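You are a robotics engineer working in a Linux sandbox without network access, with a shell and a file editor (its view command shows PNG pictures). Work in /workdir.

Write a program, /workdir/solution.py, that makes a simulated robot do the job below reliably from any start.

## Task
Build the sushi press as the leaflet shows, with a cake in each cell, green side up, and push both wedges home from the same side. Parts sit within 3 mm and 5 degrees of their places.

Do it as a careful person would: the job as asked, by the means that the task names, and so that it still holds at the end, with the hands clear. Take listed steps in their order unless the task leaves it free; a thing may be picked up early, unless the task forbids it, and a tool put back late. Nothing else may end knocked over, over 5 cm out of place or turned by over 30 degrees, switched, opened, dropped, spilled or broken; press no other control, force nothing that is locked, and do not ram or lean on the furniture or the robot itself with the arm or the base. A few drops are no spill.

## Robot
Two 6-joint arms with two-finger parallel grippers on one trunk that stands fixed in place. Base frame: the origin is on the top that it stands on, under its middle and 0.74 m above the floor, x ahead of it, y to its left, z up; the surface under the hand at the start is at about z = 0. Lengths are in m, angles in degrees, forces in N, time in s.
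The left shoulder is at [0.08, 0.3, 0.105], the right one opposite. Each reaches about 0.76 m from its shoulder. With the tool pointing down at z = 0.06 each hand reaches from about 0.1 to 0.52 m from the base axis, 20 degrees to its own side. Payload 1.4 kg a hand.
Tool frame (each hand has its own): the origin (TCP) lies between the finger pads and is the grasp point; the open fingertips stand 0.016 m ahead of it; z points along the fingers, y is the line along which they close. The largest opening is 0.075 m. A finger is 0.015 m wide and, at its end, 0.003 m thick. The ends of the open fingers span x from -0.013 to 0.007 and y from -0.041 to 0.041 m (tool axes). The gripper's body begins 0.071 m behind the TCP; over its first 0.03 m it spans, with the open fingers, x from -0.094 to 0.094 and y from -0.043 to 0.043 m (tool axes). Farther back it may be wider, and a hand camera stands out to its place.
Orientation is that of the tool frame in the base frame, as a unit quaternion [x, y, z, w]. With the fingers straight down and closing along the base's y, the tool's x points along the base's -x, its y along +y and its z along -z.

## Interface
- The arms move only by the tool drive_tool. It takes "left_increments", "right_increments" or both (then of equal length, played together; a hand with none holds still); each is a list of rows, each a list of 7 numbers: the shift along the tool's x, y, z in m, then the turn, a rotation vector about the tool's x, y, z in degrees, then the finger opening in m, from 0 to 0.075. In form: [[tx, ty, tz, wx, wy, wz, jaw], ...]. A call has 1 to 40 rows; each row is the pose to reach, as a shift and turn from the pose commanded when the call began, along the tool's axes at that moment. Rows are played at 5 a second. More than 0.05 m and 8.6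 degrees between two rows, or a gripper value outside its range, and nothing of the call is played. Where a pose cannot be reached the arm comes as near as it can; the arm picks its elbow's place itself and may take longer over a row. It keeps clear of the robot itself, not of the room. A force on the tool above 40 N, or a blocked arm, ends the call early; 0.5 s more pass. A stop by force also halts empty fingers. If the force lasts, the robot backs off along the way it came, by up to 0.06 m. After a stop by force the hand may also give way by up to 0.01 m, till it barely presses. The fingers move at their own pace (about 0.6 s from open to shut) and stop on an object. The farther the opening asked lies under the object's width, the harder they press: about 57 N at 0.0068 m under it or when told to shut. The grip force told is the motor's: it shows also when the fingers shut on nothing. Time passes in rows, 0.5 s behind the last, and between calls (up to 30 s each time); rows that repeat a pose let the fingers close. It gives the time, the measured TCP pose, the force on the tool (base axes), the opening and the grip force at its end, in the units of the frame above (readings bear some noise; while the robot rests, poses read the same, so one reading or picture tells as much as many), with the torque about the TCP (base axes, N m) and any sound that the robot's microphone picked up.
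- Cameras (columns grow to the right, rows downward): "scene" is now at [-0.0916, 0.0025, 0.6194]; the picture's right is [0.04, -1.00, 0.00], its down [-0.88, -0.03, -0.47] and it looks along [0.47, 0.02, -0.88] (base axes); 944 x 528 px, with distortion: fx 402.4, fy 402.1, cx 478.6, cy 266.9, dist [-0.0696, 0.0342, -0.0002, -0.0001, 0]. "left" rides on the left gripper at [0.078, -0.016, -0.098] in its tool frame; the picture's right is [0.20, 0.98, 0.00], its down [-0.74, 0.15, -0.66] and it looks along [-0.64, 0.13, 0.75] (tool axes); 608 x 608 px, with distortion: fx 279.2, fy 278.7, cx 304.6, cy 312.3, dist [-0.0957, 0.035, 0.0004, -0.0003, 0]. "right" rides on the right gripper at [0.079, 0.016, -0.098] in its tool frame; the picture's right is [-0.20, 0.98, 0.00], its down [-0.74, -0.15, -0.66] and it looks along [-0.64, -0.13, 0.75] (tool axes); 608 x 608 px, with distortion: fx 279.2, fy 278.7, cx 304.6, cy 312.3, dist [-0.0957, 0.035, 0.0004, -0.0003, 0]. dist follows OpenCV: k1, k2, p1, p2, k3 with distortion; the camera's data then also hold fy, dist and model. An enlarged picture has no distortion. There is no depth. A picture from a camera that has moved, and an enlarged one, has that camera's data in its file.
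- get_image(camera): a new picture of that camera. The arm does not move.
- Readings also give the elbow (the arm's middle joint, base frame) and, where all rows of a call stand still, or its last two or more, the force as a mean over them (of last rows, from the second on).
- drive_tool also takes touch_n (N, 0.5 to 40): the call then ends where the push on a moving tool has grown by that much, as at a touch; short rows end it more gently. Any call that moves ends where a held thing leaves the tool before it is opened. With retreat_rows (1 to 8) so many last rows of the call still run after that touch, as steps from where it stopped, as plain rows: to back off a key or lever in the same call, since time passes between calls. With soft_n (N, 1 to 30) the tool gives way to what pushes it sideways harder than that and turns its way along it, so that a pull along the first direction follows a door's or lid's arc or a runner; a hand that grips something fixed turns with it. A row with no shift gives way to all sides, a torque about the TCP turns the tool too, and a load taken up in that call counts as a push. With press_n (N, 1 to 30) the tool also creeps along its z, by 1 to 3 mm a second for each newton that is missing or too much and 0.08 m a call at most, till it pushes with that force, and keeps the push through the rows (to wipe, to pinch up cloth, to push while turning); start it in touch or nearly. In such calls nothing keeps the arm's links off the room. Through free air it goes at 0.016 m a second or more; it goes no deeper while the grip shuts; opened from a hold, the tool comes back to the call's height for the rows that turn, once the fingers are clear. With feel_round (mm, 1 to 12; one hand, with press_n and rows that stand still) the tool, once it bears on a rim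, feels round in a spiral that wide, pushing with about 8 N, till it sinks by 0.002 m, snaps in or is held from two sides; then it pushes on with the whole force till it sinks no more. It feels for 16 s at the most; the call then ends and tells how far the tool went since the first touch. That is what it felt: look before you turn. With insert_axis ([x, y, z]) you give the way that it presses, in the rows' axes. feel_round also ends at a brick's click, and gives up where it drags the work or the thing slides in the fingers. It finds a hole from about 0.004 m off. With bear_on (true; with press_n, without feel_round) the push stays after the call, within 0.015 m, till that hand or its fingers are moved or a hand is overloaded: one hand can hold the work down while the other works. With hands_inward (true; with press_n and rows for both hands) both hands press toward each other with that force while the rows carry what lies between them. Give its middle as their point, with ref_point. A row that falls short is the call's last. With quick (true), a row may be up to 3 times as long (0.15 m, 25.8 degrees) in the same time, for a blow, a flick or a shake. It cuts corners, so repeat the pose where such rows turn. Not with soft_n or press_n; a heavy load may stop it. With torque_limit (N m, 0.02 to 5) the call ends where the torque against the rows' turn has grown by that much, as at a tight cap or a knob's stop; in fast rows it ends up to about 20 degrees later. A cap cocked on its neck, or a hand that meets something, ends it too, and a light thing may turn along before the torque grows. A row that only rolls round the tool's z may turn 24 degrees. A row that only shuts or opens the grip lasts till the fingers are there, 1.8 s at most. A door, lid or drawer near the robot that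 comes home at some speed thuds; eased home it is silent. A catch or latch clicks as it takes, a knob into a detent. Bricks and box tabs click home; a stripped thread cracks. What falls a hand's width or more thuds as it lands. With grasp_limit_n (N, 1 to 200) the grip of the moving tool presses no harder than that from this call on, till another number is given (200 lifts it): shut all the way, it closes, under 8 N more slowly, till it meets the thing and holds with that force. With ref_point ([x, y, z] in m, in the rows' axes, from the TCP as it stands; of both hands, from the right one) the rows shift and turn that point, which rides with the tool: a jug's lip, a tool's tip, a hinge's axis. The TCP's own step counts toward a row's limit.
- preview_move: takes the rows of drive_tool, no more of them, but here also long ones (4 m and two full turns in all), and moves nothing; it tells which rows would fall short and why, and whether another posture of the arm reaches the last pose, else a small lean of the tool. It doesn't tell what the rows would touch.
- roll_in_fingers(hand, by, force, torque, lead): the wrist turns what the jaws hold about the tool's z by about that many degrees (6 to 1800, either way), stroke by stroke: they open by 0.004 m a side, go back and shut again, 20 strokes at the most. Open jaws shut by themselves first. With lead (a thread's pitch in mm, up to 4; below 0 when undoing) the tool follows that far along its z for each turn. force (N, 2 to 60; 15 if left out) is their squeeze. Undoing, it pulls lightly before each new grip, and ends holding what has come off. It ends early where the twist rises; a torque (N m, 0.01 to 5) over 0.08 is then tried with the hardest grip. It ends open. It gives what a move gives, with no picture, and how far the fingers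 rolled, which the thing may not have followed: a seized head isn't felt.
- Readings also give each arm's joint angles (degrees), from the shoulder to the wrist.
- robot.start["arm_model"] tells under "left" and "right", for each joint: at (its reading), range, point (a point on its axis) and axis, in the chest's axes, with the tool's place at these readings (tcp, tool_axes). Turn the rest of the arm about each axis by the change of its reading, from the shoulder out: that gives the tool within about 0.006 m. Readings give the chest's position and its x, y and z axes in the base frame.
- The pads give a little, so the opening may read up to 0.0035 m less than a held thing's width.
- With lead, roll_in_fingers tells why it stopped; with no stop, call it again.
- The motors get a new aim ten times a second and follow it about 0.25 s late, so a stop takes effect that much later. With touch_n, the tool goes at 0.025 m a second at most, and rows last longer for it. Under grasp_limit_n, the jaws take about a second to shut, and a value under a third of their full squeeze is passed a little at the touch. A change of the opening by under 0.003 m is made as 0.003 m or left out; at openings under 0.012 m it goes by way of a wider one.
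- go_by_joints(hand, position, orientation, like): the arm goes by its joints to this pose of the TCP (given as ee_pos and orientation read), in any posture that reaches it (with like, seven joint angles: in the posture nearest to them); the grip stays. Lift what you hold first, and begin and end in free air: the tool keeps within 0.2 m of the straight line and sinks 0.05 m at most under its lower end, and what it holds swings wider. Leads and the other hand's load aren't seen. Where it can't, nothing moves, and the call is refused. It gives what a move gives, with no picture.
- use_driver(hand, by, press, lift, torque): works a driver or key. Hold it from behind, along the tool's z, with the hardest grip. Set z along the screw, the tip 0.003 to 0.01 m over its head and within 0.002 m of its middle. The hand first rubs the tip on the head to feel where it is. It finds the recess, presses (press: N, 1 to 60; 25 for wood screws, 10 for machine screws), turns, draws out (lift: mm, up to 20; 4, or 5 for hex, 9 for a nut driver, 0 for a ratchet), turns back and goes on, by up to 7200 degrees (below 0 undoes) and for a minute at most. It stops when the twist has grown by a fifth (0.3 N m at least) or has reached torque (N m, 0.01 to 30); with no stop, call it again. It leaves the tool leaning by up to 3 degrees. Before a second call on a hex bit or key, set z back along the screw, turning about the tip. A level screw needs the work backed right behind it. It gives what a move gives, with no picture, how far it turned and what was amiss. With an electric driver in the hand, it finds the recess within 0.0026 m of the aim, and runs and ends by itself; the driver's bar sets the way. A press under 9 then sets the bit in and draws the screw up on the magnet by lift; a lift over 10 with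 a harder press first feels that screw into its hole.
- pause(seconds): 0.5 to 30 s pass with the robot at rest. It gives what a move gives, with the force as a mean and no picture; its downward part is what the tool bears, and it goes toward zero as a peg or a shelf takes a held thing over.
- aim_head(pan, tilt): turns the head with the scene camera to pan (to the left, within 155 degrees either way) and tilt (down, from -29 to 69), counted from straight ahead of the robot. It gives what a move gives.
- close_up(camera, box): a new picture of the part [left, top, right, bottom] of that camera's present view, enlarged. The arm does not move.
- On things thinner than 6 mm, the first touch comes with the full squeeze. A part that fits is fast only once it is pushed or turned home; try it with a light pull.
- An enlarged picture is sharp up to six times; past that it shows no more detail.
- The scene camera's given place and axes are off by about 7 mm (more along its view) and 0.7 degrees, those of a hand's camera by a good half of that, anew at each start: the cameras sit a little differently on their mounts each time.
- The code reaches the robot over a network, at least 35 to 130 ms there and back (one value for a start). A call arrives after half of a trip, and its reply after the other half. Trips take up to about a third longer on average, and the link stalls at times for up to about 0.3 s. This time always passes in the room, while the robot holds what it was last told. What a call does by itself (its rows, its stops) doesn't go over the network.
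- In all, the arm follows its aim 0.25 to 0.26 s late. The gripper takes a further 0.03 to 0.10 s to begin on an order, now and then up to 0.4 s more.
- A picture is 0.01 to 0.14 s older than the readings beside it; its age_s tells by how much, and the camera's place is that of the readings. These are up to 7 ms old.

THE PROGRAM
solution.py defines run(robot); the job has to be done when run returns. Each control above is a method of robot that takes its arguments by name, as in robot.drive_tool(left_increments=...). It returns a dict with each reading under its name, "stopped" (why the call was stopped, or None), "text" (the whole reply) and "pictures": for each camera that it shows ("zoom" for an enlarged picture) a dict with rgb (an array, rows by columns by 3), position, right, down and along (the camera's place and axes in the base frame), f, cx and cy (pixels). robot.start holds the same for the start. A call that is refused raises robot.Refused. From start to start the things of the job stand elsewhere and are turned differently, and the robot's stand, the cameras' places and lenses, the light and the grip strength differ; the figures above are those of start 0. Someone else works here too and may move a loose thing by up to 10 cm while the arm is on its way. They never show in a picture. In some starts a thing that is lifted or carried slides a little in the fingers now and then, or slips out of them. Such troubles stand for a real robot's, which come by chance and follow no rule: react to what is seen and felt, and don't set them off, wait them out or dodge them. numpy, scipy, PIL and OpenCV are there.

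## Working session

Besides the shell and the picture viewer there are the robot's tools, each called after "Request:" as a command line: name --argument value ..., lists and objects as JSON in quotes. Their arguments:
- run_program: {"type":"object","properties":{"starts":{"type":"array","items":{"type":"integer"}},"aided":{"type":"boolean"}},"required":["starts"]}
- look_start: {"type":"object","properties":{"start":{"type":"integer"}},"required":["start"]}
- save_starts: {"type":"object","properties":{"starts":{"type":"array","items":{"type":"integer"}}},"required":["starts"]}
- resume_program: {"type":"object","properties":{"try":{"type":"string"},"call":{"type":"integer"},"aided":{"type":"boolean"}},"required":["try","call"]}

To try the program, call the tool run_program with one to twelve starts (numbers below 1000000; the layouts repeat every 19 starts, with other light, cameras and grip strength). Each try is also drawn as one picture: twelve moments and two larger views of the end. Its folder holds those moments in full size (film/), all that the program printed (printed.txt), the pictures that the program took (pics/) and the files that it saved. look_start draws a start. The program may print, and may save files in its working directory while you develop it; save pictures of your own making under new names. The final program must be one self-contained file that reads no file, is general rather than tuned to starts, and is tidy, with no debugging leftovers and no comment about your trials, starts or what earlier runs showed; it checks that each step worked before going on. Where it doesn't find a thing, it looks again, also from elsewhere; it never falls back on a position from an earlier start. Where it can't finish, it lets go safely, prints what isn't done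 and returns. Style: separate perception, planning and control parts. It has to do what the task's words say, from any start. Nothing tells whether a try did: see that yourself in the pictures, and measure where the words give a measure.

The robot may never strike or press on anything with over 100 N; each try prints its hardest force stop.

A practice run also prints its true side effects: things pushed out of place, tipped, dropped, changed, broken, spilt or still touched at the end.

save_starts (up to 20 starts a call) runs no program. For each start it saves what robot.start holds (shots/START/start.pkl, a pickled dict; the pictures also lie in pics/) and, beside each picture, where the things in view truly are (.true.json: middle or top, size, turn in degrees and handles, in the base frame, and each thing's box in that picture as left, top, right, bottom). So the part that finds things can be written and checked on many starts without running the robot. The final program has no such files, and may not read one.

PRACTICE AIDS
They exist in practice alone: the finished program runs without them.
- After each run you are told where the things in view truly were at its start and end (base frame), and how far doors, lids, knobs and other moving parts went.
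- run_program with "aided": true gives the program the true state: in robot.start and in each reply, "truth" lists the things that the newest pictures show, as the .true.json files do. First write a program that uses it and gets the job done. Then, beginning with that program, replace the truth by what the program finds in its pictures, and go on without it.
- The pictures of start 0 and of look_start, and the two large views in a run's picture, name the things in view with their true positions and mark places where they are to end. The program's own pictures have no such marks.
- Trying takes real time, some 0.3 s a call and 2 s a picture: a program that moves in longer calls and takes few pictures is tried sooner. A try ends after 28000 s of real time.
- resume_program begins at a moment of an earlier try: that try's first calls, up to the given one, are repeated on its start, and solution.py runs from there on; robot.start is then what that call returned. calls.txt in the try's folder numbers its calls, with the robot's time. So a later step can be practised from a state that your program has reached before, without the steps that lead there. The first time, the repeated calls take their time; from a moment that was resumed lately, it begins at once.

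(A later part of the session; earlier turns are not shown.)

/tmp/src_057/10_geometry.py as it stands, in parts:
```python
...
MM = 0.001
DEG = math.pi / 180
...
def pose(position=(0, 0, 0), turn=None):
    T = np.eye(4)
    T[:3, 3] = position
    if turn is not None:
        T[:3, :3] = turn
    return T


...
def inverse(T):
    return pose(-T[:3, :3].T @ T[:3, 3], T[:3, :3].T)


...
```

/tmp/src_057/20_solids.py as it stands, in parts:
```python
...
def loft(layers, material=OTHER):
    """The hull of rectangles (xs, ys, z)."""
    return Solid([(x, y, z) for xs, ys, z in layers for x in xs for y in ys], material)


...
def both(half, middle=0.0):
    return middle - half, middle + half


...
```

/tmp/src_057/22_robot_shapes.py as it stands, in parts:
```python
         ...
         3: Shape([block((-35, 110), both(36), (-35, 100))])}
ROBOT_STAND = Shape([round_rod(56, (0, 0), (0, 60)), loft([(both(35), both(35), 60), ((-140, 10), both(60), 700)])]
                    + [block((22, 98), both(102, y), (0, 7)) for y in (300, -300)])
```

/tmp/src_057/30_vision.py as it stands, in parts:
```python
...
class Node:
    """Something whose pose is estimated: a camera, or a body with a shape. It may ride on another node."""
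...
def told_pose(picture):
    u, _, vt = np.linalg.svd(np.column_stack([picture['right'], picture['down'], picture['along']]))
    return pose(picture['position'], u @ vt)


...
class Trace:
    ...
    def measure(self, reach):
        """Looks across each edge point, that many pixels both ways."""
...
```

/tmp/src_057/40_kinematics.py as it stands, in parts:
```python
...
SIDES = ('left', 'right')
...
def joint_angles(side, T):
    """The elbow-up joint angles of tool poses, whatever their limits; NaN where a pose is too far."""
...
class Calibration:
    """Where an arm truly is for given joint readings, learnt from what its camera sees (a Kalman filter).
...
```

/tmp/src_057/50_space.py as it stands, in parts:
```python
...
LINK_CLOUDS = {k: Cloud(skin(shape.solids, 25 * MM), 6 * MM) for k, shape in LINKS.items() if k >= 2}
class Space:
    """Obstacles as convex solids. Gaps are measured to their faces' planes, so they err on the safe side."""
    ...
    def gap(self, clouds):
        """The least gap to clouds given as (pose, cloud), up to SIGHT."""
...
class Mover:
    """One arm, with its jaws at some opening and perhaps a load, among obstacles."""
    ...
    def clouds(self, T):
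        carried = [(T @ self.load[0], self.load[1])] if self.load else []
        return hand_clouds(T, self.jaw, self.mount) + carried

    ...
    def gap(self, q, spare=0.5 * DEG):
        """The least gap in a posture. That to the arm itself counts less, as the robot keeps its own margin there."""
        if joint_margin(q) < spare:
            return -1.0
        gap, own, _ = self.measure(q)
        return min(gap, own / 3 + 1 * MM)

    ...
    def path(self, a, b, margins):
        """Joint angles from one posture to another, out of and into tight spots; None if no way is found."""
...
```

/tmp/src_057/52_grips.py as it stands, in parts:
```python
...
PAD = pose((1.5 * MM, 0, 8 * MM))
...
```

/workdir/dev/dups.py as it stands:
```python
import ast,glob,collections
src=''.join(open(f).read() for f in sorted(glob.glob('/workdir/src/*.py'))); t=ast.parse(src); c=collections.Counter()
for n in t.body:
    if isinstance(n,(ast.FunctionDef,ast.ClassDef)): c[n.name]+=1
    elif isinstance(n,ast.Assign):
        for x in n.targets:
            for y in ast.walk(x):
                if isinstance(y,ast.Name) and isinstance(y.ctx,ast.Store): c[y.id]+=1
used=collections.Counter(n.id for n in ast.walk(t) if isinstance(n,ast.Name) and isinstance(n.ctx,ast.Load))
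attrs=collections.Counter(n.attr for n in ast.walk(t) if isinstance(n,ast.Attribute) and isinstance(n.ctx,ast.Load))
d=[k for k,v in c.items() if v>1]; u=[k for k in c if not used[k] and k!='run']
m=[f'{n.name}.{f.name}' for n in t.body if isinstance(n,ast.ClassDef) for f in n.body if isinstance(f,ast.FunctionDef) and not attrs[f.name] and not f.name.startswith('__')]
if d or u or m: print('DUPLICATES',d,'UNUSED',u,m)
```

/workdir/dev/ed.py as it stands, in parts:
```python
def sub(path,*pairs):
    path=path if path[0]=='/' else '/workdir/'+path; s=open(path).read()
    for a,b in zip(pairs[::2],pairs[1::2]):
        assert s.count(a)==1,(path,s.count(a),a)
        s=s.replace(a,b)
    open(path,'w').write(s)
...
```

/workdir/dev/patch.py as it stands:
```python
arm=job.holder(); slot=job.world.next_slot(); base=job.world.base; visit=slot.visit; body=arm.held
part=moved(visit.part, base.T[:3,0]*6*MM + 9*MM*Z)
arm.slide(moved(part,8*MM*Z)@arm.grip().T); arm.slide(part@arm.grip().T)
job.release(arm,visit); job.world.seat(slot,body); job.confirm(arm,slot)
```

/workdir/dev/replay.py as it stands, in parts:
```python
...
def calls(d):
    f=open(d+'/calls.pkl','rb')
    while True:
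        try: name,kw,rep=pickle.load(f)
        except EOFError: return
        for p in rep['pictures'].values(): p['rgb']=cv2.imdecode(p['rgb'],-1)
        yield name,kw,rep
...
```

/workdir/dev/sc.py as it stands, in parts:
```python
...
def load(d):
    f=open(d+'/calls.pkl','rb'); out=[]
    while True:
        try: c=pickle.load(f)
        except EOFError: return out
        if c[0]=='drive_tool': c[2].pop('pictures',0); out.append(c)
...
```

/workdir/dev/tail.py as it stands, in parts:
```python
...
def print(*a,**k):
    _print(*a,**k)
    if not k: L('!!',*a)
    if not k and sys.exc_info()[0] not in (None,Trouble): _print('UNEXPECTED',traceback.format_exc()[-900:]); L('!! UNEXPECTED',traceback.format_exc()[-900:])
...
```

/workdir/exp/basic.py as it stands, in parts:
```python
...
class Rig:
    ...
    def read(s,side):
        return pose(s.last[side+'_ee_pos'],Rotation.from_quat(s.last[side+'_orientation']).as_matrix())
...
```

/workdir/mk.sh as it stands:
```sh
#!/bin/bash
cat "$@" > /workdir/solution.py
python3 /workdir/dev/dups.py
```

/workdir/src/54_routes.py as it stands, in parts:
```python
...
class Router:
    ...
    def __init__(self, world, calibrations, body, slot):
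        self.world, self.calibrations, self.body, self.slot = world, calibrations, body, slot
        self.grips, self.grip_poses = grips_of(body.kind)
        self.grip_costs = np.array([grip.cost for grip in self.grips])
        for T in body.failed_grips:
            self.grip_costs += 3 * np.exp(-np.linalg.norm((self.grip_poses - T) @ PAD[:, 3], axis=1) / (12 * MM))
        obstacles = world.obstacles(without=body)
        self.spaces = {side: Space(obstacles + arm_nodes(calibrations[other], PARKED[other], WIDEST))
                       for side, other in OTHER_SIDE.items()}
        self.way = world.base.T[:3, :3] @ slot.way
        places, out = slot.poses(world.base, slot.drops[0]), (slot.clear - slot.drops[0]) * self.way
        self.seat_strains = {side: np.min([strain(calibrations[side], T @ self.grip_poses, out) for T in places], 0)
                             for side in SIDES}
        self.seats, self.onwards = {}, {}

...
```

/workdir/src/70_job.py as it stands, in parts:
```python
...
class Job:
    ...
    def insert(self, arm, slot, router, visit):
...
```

```bash
cd /workdir; cat > /tmp/t.py <<'E'
import pickle,sys
for run in sys.argv[1:]:
    c=pickle.load(open(f'runs/{run}/calls.pkl','rb'))
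    n=0
    for k,x in enumerate(c):
        for i in x[1:]:
            if isinstance(i,dict) and 'text' in i and 'short' in i['text']:
                print(k,i['text'][:420].replace('\n',' | ')); n+=1
        if n>3: break
    print(len(c))
E
python /tmp/t.py 060_start101 051_start41 055_start57| cut -c1-700; sed -n 1,60p dev/tail.py | cut -c1-220; grep -B1 -A1 SHORT runs/055_start57/dev.txt runs/055_start55/dev.txt | cut -c1-220 | head -30
```

```text
# ---------------- dev harness ----------------
import pickle,time,traceback,sys,os
np.set_printoptions(precision=1,suppress=True,linewidth=200)
_log=open('dev.txt','w'); _t0=time.time(); _n=[0]; _job=[None]; _truth=[[]]; _pic=[0]
_NAMES={'sushi press base':'base','long mould wall':'long wall','thick end wall':'end wall','thin divider':'divider','knotweed sushi cake':'cake','pressing lid':'lid','cross bar':'bar','wedge':'wedge','sushi mould board'
def L(*a):
    print('%4.0f %4.0f #%d'%(time.time()-_t0,_job[0].rig.readings.get('time_s',0) if _job[0] else 0,_n[0]),*a,file=_log,flush=True)
def _tw(T): return to_twist(T)/np.r_[[MM]*3,[DEG]*3]
_still={}
def _watch(truth):
    for t in truth:
        if t['name'] in _NAMES and 'board' not in t['name'] and 'base' not in t['name']: continue
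        if 'bowl' in t['name']: continue
        c=np.array(t.get('centre',t.get('top',[0,0,0])),float); s=_still.setdefault(t['name'],[c,c])
        if np.linalg.norm(c-s[1])>3*MM: L('!! TRUE MOVE',t['name'],(c-s[1])/MM); s[1]=c
class _Robot:
    def __init__(s,r):
        s.r=r; s.start=r.start; s.Refused=r.Refused; s.f=None if os.environ.get('REPLAY') else open('calls.pkl','wb'); s.save('start',{},r.start); _truth[0]=r.start.get('truth',[])
    def save(s,name,kw,rep):
        if s.f is None: return
        rep=dict(rep); rep['pictures']={k:dict(p,rgb=cv2.imencode('.png',np.ascontiguousarray(p['rgb']),[cv2.IMWRITE_PNG_COMPRESSION,1])[1]) for k,p in (rep.get('pictures') or {}).items()}
        pickle.dump((name,kw,rep),s.f); s.f.flush()
    def __getattr__(s,name):
        def f(**kw):
            rep=getattr(s.r,name)(**kw); _n[0]+=1; s.save(name,kw,rep)
            if rep.get('truth'): _truth[0]=rep['truth']; _watch(rep['truth'])
            if name=='drive_tool':
                side='left' if 'left_increments' in kw else 'right'
                snd=[l for l in rep.get('text','').split('\n') if 'sound' in l.lower() or 'heard' in l.lower()]
                if rep['stopped'] or snd or 'touch_n' in kw or 'short' in rep.get('text',''): L('      drive',side,len(kw[side+'_increments']),np.array(kw[side+'_increments'][-1][:3])/MM,{k:v for k,v in kw.items() if 'in
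            return rep
        return f
def _err(b):
    ts=[t for t in _truth[0] if _NAMES.get(t['name'])==b.kind]
    if not ts: return ''
    t=min(ts,key=lambda t:np.linalg.norm(b.middle()-t['centre']))
    return 'err %s yaw %.0f/%.0f tilt %.0f/%.0f'%((b.middle()-t['centre'])/MM,math.atan2(b.T[1,0],b.T[0,0])/DEG,t['yaw'],math.acos(min(1,b.T[2,2]))/DEG,t['tilt'])
def _true_off(slot,w):
    ts=[t for t in _truth[0] if _NAMES.get(t['name'])==slot.kind]; bs=[t for t in _truth[0] if t['name']=='sushi press base']
    if not ts or not bs: return ''
    c=np.array(bs[0]['centre'])*(1,1,0); B=max((pose(c)@turn(Z,bs[0]['yaw']*DEG+k) for k in (0,math.pi)),key=lambda T:T[0,1])
    o=min((apply(inverse(B),t['centre'])-apply(slot.local,SHAPES[slot.kind].centre) for t in ts),key=np.linalg.norm)
    return 'TRUE %s'%(o/MM)
def _draw(views,bodies,tag):
    for view in views:
        im=np.ascontiguousarray((255*(view.rgb[...,::-1]/255)**.75).astype(np.uint8))
        for b in bodies:
            if not view.shows(b): continue
            t=Trace(view,b,_job[0].world.bodies,most=500)
            for u in view.project(apply(b.T,t.points)): cv2.circle(im,tuple(np.round(u*16).astype(int)),12,(255,0,0) if b.carrier is not view.camera else (0,0,255),-1,cv2.LINE_AA,4)
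        cv2.putText(im,'%d %s'%(_n[0],tag),(4,16),0,.55,(0,255,255),2)
        os.makedirs('ov',exist_ok=True); _pic[0]+=1; cv2.imwrite('ov/%03d_%03d_%s.jpg'%(_n[0],_pic[0],tag),im)
def _wrap(cls,name,after=None,before=None):
    f=getattr(cls,name)
    def g(s,*a,**k):
        c=before(s,*a,**k) if before else None
        r=f(s,*a,**k)
        if after: after(s,r,c,*a,**k)
        return r
runs/055_start57/dev.txt-1016  737 #425     loose cake True 0.26/208 moved [ 0.9 -2.6  3.3  0.2 -1.4  0.5] cam [1.2 0.6 0.8 0.1 0.  0. ] err [-2.  -3.9 -0.6] yaw -165/-164 tilt 2/0
runs/055_start57/dev.txt:1018  739 #427       drive right 5 [ 6.6 -0.5 24.7] {'touch_n': 5.0} F [0.1 0.1 0.2] w 56.3   SHORT
runs/055_start57/dev.txt-1018  740 #427     feel_to left 14.4 [ 0.5 -0.6 14.3] 0.1 deg
runs/055_start57/dev.txt:1018  740 #428       drive right 4 [ 5.4 -0.7 17.5] {'touch_n': 5.0} F [ 0.7 -0.3  1. ] w 56.3   SHORT
runs/055_start57/dev.txt-1018  741 #428     feel_to left 18.4 [ 0.5 -0.6 18.3] 0.1 deg
--
runs/055_start57/dev.txt-1045  758 #439     loose cake True 0.25/199 moved [-0.3 -1.3  0.6 -0.3 -0.3  0.1] cam [ 0.9  0.5 -0.   0.1 -0.1 -0. ] err [-2.  -2.6 -0. ] yaw -164/-164 tilt 1/0
runs/055_start57/dev.txt:1046  760 #441       drive right 5 [-0.4 -0.1 27.5] {'touch_n': 5.0} F [0.  0.8 0.5] w 56.3   SHORT
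runs/055_start57/dev.txt-1046  761 #441     feel_to left 12.6 [-0.4 -0.7 12.5] 0.2 deg
--
runs/055_start57/dev.txt-1047  762 #442     feel_to left 3.2 [1.5 0.8 2.7] 0.4 deg
runs/055_start57/dev.txt:1047  762 #443       drive right 5 [  0.1  -0.6 -30.1] {} F [-0.4  0.  -1.3] w 56.3   SHORT
runs/055_start57/dev.txt-1047  763 #443 !! The right cake: the fingers met something on their way to the cake.
--
runs/055_start57/dev.txt-1068  780 #453     loose cake True 0.20/206 moved [ 0.3  0.5 -0.1  0.   0.3 -0. ] cam [ 1.1  0.2  0.   0.1 -0.   0.1] err [-2.1 -3.1 -0.1] yaw -165/-164 tilt 1/0
runs/055_start57/dev.txt:1069  781 #455       drive right 5 [ 7.2 -0.3 27.5] {'touch_n': 5.0} F [ 1.2 -0.4  0. ] w 56.3   SHORT
runs/055_start57/dev.txt-1069  782 #455     feel_to left 16.6 [ 0.5 -0.3 16.6] 0.2 deg
runs/055_start57/dev.txt:1070  782 #456       drive right 4 [ 5.6 -0.7 19.8] {'touch_n': 5.0} F [0.9 0.1 0.6] w 56.3   SHORT
runs/055_start57/dev.txt-1070  783 #456     feel_to left 20.6 [ 0.5 -0.3 20.6] 0.2 deg
--
runs/055_start55/dev.txt-1246 1041 #541     held True 0.79/257 moved [-0.1  0.1 -0.2 -0.1  0.   0. ] w 29.3 err [ 4.8 13.1  0.5] yaw 94/93 tilt 5/5
runs/055_start55/dev.txt:1246 1041 #542       drive right 3 [ 9.5 17.1 -2. ] {} F [ 1.8  0.9 -1.4] w 29.3   SHORT
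runs/055_start55/dev.txt:1247 1043 #543       drive right 6 [ 24.3  42.5 -13.8] {} F [ 1.6  0.7 -0.6] w 29.3   SHORT
runs/055_start55/dev.txt-1248 1044 #544     held True 0.84/257 moved [ 0.   0.  -0.2  0.   0.1 -0. ] w 29.3 err [ 3.8 12.3  1.8] yaw 94/93 tilt 1/2Traceback (most recent call last):
  File "/tmp/t.py", line 6, in <module>
    for i in x[1:]:
             ~^^^^
KeyError: slice(1, None, None)
```

```bash
cd /workdir; cat > /tmp/t.py <<'E'
import pickle,sys
def calls(run):
    f=open(f'runs/{run}/calls.pkl','rb')
    while True:
        try: yield pickle.load(f)
        except EOFError: return
for run in sys.argv[1:]:
    n=0
    for k,(name,kw,rep) in enumerate(calls(run)):
        if 'short' in rep.get('text',''):
            print(run,k,[l for l in rep['text'].split('\n') if 'short' in l], rep['right_joint angles'], rep['right_ee_pos'], rep['right_gripper_width']); n+=1
            if n>3: break
E
python /tmp/t.py 060_start101 051_start41 055_start57 055_start55| cut -c1-600
```

```text
060_start101 103 ["right hand out of reach, approached as far as the arm can: row 2 (row 2: the arm would meet the robot's body; short by 0.008 m and 0.0 degrees)"] [111.5, -27.3, 0.0, 152.2, 50.1, 132.9, -101.6] [0.1369, -0.1002, 0.0838] 0.0627
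060_start101 104 ["right hand out of reach, approached as far as the arm can: row 1 (row 1: the arm would meet the robot's body; short by 0.007 m and 0.0 degrees)"] [111.5, -27.3, 0.0, 152.2, 50.1, 132.9, -101.6] [0.1369, -0.1002, 0.0838] 0.0627
060_start101 121 ["right hand out of reach, approached as far as the arm can: row 4 (row 4: the arm would meet the robot's body; short by 0.01 m and 0.0 degrees)"] [111.6, -26.8, 0.0, 150.3, 54.7, 118.1, -99.7] [0.1129, -0.1157, 0.0559] 0.0708
060_start101 122 ["right hand out of reach, approached as far as the arm can: row 1 (row 1: the arm would meet the robot's body; short by 0.007 m and 0.0 degrees)"] [111.6, -26.8, 0.0, 150.3, 54.7, 118.1, -99.7] [0.1129, -0.1157, 0.0559] 0.0708
051_start41 394 ["left hand out of reach, approached as far as the arm can: row 10 (row 10: the arm would meet the robot's body; short by 0.01 m and 1.0 degrees)"] [-114.8, 5.1, 0.0, 94.7, 75.2, 90.3, -0.2] [-0.0552, -0.547, 0.142] 0.075
051_start41 447 ["left hand out of reach, approached as far as the arm can: row 10 (row 10: the arm would meet the robot's body; short by 0.007 m and 1.0 degrees)"] [-114.9, 5.0, 0.0, 94.9, 75.1, 90.3, -0.1] [-0.0552, -0.546, 0.1415] 0.075
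051_start41 500 ["left hand out of reach, approached as far as the arm can: row 10 (row 10: the arm would meet the robot's body; short by 0.008 m and 1.0 degrees)"] [-114.8, 4.9, 0.0, 95.1, 75.1, 90.4, -0.3] [-0.055, -0.5454, 0.1416] 0.075
051_start41 552 ["left hand out of reach, approached as far as the arm can: row 10 (row 10: the arm would meet the robot's body; short by 0.01 m and 1.0 degrees)"] [-114.9, 5.1, 0.0, 94.7, 75.3, 90.3, -0.2] [-0.0552, -0.5461, 0.142] 0.075
055_start57 427 ["right hand out of reach, approached as far as the arm can: row 3 (row 3: the arm would meet the robot's body; short by 0.008 m and 0.0 degrees)"] [-14.4, -36.6, 0.0, 144.0, 65.5, 102.3, 60.2] [0.1791, -0.3288, 0.0554] 0.0563
055_start57 428 ["right hand out of reach, approached as far as the arm can: row 1 (row 1: the arm would meet the robot's body; short by 0.006 m and 0.0 degrees)"] [-14.4, -36.6, 0.0, 144.0, 65.5, 102.3, 60.2] [0.1791, -0.3288, 0.0554] 0.0563
055_start57 441 ["right hand out of reach, approached as far as the arm can: row 3 (row 3: the arm would meet the robot's body; short by 0.006 m and 0.0 degrees)"] [-24.8, -27.8, 0.0, 142.3, 67.0, 89.3, 50.5] [0.1752, -0.3136, 0.0526] 0.0563
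055_start57 443 ["right hand out of reach, approached as far as the arm can: row 1 (row 1: the arm would meet the robot's body; short by 0.005 m and 0.0 degrees)"] [-24.0, -27.0, 0.0, 144.7, 63.8, 89.3, 51.1] [0.1767, -0.3122, 0.0406] 0.0563
055_start55 542 ['right hand out of reach, approached as far as the arm can: row 3 (row 3: joint 4 at its end (1 is at the shoulder); short by 0.003 m and 1.0 degrees)'] [36.6, 34.1, 0.0, 47.0, 81.9, 75.9, -54.1] [0.4163, -0.0286, 0.1799] 0.0293
055_start55 543 ['right hand out of reach, approached as far as the arm can: row 1 (row 1: joint 4 at its end (1 is at the shoulder); short by 0.006 m and 2.0 degrees)'] [36.7, 32.5, 0.0, 49.9, 82.2, 76.0, -54.0] [0.4067, -0.034, 0.1776] 0.0293
```

```bash
cd /workdir; cat > /tmp/t.py <<'E'
import pickle,sys
src=''.join(open('/workdir/src/'+f).read() for f in sorted(__import__('os').listdir('/workdir/src')) if f.endswith('.py'))
exec(src)
def calls(run):
    f=open(f'runs/{run}/calls.pkl','rb')
    while True:
        try: yield pickle.load(f)
        except EOFError: return
stand=Space([Node(np.eye(4),ROBOT_STAND)])
import builtins
for run in sys.argv[1:]:
    cs=calls(run); st=next(cs)[2]
    cal={}
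    for side in SIDES:
        told=pose(st[side+'_ee_pos'],Rotation.from_quat(st[side+'_orientation']).as_matrix())
        p=st['pictures'][side] if side in st['pictures'] else None
        cal[side]=Calibration(side,inverse(told)@told_pose(p)) if p else Calibration(side,pose((.079,.016*(1 if side=='right' else -1),-.098)))
    best=[]
    for k,(name,kw,rep) in enumerate(cs,1):
        if name!='drive_tool': continue
        side='left' if 'left_increments' in kw else 'right'
        T=pose(rep[side+'_ee_pos'],Rotation.from_quat(rep[side+'_orientation']).as_matrix()); q=joint_angles(side,T)
        m=Mover(cal[side],stand,rep[side+'_gripper_width'])
        links=cal[side].links(q); cl=m.clouds(links[-1])
        gaps=[stand.gap([c]) for c in cl]+[stand.gap([(links[k],c)]) for k,c in LINK_CLOUDS.items()]
        own=m.measure(q)[1]
        if 'would meet' in rep.get('text',''): print(run,k,side,np.round(q/DEG),'stand',np.round(np.array(gaps)/MM),'own %.1f'%(own/MM))
        else: best.append((min(gaps),k,np.round(np.array(gaps)/MM)))
    print('  least without complaint',[(round(b[0]/MM,1),b[1],b[2]) for b in sorted(best,key=lambda b:b[0])[:4]])
E
python /tmp/t.py 060_start101 051_start41 055_start57 2>&1| cut -c1-260 | awk 'NR%2==1 || /least/'; grep -n "def obstacles" -A12 src/34_world.py
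```

```text
060_start101 103 right [ 111.  -27.   62.   50.  -43. -102.] stand [30. 30. 30. 30. 30. 30. 30. 16.] own 17.0
060_start101 121 right [ 111.  -27.   60.   55.  -28. -100.] stand [30. 30. 30. 30. 30. 30. 30. 17.] own 8.4
060_start101 139 right [ 112.  -27.   61.   54.  -28. -100.] stand [30. 30. 30. 30. 30. 30. 30. 17.] own 8.7
060_start101 158 right [113. -25.  61.  52. -43. -99.] stand [30. 30. 30. 30. 30. 30. 30. 16.] own 17.8
060_start101 176 right [ 106.  -27.   60.   52.  -27. -107.] stand [30. 30. 30. 30. 30. 30. 30.  8.] own 17.9
060_start101 194 right [112. -27.  60.  55. -28. -99.] stand [30. 30. 30. 30. 30. 30. 30. 16.] own 12.8
060_start101 210 right [118. -24.  61.  56. -44. -92.] stand [30. 30. 30. 30. 30. 30. 30. 16.] own 12.0
060_start101 227 right [114. -25.  59.  57. -28. -96.] stand [30. 30. 30. 30. 30. 30. 30. 12.] own 12.8
060_start101 245 right [ 107.  -26.   60.   53.  -28. -105.] stand [30. 30. 30. 30. 30. 30. 30.  8.] own 16.9
060_start101 264 right [118. -24.  61.  55. -44. -93.] stand [30. 30. 30. 30. 30. 30. 30. 17.] own 11.5
060_start101 284 right [ 106.  -27.   60.   52.  -28. -107.] stand [30. 30. 30. 30. 30. 30. 30.  7.] own 16.3
060_start101 302 right [ 109.  -26.   60.   53.  -28. -103.] stand [30. 30. 30. 30. 30. 30. 30. 12.] own 14.2
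060_start101 321 right [112. -27.  60.  55. -28. -99.] stand [30. 30. 30. 30. 30. 30. 30. 15.] own 8.6
060_start101 341 right [ 112.  -26.   62.   51.  -44. -101.] stand [30. 30. 30. 30. 30. 30. 30. 16.] own 16.8
060_start101 359 right [ 107.  -26.   60.   52.  -28. -105.] stand [30. 30. 30. 30. 30. 30. 30.  9.] own 16.7
060_start101 378 right [ 108.  -25.   60.   53.  -28. -104.] stand [30. 30. 30. 30. 30. 30. 30.  9.] own 16.0
060_start101 398 right [ 105.  -25.   60.   52.  -28. -107.] stand [30. 30. 30. 30. 30. 30. 30.  6.] own 20.4
  least without complaint [(4.9, 396, array([30., 30., 30., 30., 30., 30., 30.,  5.])), (5.3, 283, array([30., 30., 30., 30., 30., 30., 30.,  5.])), (5.5, 394, array([30., 30., 30., 30., 30., 30., 30.,  5.])), (5.6, 286, array([30., 30., 30., 30., 30., 30., 30
051_start41 394 left [ 98. -17.  42.  81. -10. -15.] stand [30. 30. 30. 30. 30. 30. 30. 30.] own 2.0
051_start41 500 left [ 99. -17.  42.  81. -10. -15.] stand [30. 30. 30. 30. 30. 30. 30. 30.] own 2.2
051_start41 604 left [ 99. -17.  42.  81. -10. -15.] stand [30. 30. 30. 30. 30. 30. 30. 30.] own 1.6
051_start41 708 left [ 99. -17.  42.  80. -10. -15.] stand [30. 30. 30. 30. 30. 30. 30. 30.] own 2.4
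051_start41 812 left [ 99. -17.  42.  80. -10. -15.] stand [30. 30. 30. 30. 30. 30. 30. 30.] own 2.6
051_start41 916 left [ 98. -17.  42.  80. -10. -15.] stand [30. 30. 30. 30. 30. 30. 30. 30.] own 2.2
051_start41 1020 left [ 98. -17.  42.  80. -10. -15.] stand [30. 30. 30. 30. 30. 30. 30. 30.] own 1.7
  least without complaint [(28.3, 31, array([30., 30., 30., 30., 30., 30., 28., 30.])), (28.3, 28, array([30., 30., 30., 30., 30., 30., 28., 30.])), (30.0, 1, array([30., 30., 30., 30., 30., 30., 30., 30.])), (30.0, 2, array([30., 30., 30., 30., 30., 30., 30.,
055_start57 427 right [-14. -37.  54.  66. -12.  60.] stand [30. 30. 30. 30. 30. 30. 30. 30.] own -2.1
055_start57 441 right [-25. -28.  52.  67.   1.  50.] stand [30. 30. 30. 30. 30. 30. 30. 30.] own -0.2
055_start57 455 right [-15. -36.  54.  66. -12.  60.] stand [30. 30. 30. 30. 30. 30. 30. 30.] own -1.7
  least without complaint [(12.7, 654, array([30., 30., 30., 30., 30., 13., 30., 30.])), (15.2, 119, array([30., 30., 30., 30., 30., 15., 30., 30.])), (15.2, 120, array([30., 30., 30., 30., 30., 15., 30., 30.])), (15.3, 117, array([30., 30., 30., 30., 30., 15.
140:    def obstacles(self, without=None):
141-        nodes = [Node(np.eye(4), FLOOR), Node(np.eye(4), ROBOT_STAND)]
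142-        if self.home is not None:
143-            nodes.append(Node(pose(self.home), SURROUNDINGS))
144-        for board in self.of_kind('mould board'):
145-            nodes.append(Node(max((board.T @ turn(Z, k * 90 * DEG) for k in range(4)), key=lambda T: T[0, 0]), RACKS))
146-        return nodes + [Node(body.T, LEAFLET_STAND) if body.kind == 'leaflet' else body
147-                        for body in self.bodies if body is not without]
```

```bash
cd /workdir; cp dev/patch0.py dev/patch.py; cat > /tmp/e.py <<'E'
import sys; sys.path.insert(0,'dev')
from ed import *
sub('src/22_robot_shapes.py',"loft([(both(35), both(35), 60), ((-140, 10), both(60), 700)])","loft([(both(48), both(50), 60), ((-155, 22), both(75), 700)])")
sub('src/54_routes.py',"""            self.grip_costs += 3 * np.exp(-np.linalg.norm((self.grip_poses - T) @ PAD[:, 3], axis=1) / (12 * MM))
""","""            self.grip_costs += 3 * np.exp(-np.linalg.norm((self.grip_poses - T) @ PAD[:, 3], axis=1) / (12 * MM))
            self.grip_costs += (self.grip_poses[:, :3, :3] * T[:3, :3]).sum(1).min(1) > math.cos(35 * DEG)
""")
E
python /tmp/e.py; grep -n "ROBOT_STAND\|obstacles(" src/*.py | cut -c1-170; cat dev/tplan.py | head -30
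```

```text
src/22_robot_shapes.py:41:ROBOT_STAND = Shape([round_rod(56, (0, 0), (0, 60)), loft([(both(48), both(50), 60), ((-155, 22), both(75), 700)])]
src/34_world.py:140:    def obstacles(self, without=None):
src/34_world.py:141:        nodes = [Node(np.eye(4), FLOOR), Node(np.eye(4), ROBOT_STAND)]
src/54_routes.py:66:        obstacles = world.obstacles(without=body)
src/54_routes.py:166:        for node in self.world.obstacles(without=self.body)[1:] + feet:
src/54_routes.py:350:    home, away, space = base @ slot.local, 30 * MM * Z, Space(world.obstacles(without=slot.body))
src/56_handover.py:35:    obstacles = router.world.obstacles(without=router.body)
src/70_job.py:32:        return arm.mover(Space(self.world.obstacles(without=arm.held) + others))
src/70_job.py:95:        weights[(spots[:, 0] < 0.04) | ~in_sight(spots.mean(0) + 100 * Z, spots, self.world.obstacles()[1:], 0.0)] = 0.0
src/70_job.py:120:        postures = self.mover(arm).viewpoints(target, (0.17, 0.3), self.world.obstacles(without)[1:], 12)
exec(open("/workdir/dev/off.py").read())
for spec in sys.argv[1:]:
    run,start=spec.split('/'); d=glob.glob('/workdir/runs/%s_start%s'%(run,start))[0]; last=-99
    lines=open(d+'/dev.txt').read().split('\n')
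    for n,tag,job,extra in states(run,'pick',start='start'+start):
        slot=extra[0]
        if slot.kind!='cake' or n-last<15: continue
        last=n; t=time.time(); r=_choose(job.world,job.calibrations,slot); v=r[1]; s=r[0].seat(v.side,v.grip)
        eye=s and (s.T@job.calibrations[v.side].mount())[:3,3]
        old=next((l for l in lines if ' PUT ' in l and int(l.split()[2][1:])>n),'')
        _print(spec,n,slot.name[:5],'%.0fs'%(time.time()-t),'OLD',' '.join(old.split()[4:14]),'| NEW take',_v(v)[:32],'seat',s and _v(s)[:58],s and 'el %.0f pv %.1f'%(math.asin(unit(eye-apply(s.part,SHAPES['cake'].centre))[2])/DEG,r[0]._poor_view(v.side,v.grip,s.part)))
```

```bash
cd /workdir; rm -f dev/resume.txt.bak; cat dev/resume.txt; : > dev/resume.txt; sed -n '/resume.txt/,+3p' dev/tail.py | cut -c1-200; ./mk.sh src/*.py dev/tail.py; python -c "import ast;ast.parse(open('solution.py').read())"; df -h /workdir | tail -1; du -sh runs | tail -1
```

```text
/workdir/runs/059_start101 442
        d,n=open('/workdir/dev/resume.txt').read().split(); _n[0]=int(n)
        job,extra,_=_unsnap([x for x in _snaps(d) if x[0]==int(n)][-1][2],robot); _job[0]=job
        Job.__new__=lambda c,*a:job; Job.__init__=lambda s,r:None; Job.prepare=lambda s:None
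        if os.path.exists('/workdir/dev/patch.py'): 
/dev/vda        252G   22G   60G  27% /
20G	runs
```

```bash
cd /workdir; sed -n '/def run/,$p' dev/tail.py | cut -c1-200 | head -30
```

```text
def run(robot):
    global Job
    robot=_Robot(robot)
    if robot.start['time_s']>0:
        d,n=open('/workdir/dev/resume.txt').read().split(); _n[0]=int(n)
        job,extra,_=_unsnap([x for x in _snaps(d) if x[0]==int(n)][-1][2],robot); _job[0]=job
        Job.__new__=lambda c,*a:job; Job.__init__=lambda s,r:None; Job.prepare=lambda s:None
        if os.path.exists('/workdir/dev/patch.py'): 
            g=dict(globals(),job=job,extra=extra); exec(open('/workdir/dev/patch.py').read(),g)
            if g.get('STOP'): return
    try: _run(robot)
    except Exception: print(traceback.format_exc()[-1500:])
    L('end')
    try: _judge(robot)
    except Exception: print(traceback.format_exc()[-600:])
def _judge(robot):
    if not _truth[0]: return
    robot.get_image(camera='scene'); w=_job[0].world; bad=[]; out=[]
    bs=[t for t in _truth[0] if t['name']=='sushi press base'][0]
    B=max((pose(np.array(bs['centre'])*(1,1,0))@turn(Z,bs['yaw']*DEG+k) for k in (0,math.pi)),key=lambda T:T[0,1])
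    for slot in w.slots:
        ts=[t for t in _truth[0] if _NAMES.get(t['name'])==slot.kind]
        if slot.kind=='cake': ts=[t for t in ts if np.linalg.norm(apply(inverse(B),t['centre'])-apply(slot.local,SHAPES['cake'].centre))<25*MM]
        if not ts and slot.kind=='cake' and slot.body: continue
        if not ts: bad.append(slot.name+' unseen'); continue
        o,t=min((((apply(inverse(B),t['centre'])-apply(slot.local,SHAPES[slot.kind].centre))/MM,t) for t in ts),key=lambda x:np.linalg.norm(x[0]))
        if np.linalg.norm(o)>(7 if slot.kind=='cake' else 2.9) or t['tilt']>4: bad.append('%s %s t%d'%(slot.name,o.round(),t['tilt']))
        if slot.kind=='wedge': out.append(round(o[1],1))
    print('JUDGE','FAIL '+'; '.join(bad)[:300] if bad else 'OK','wedges',*out,{k:((v[1]-v[0])/MM).round().tolist() for k,v in _still.items() if np.linalg.norm(v[1]-v[0])>3*MM} or '')
```

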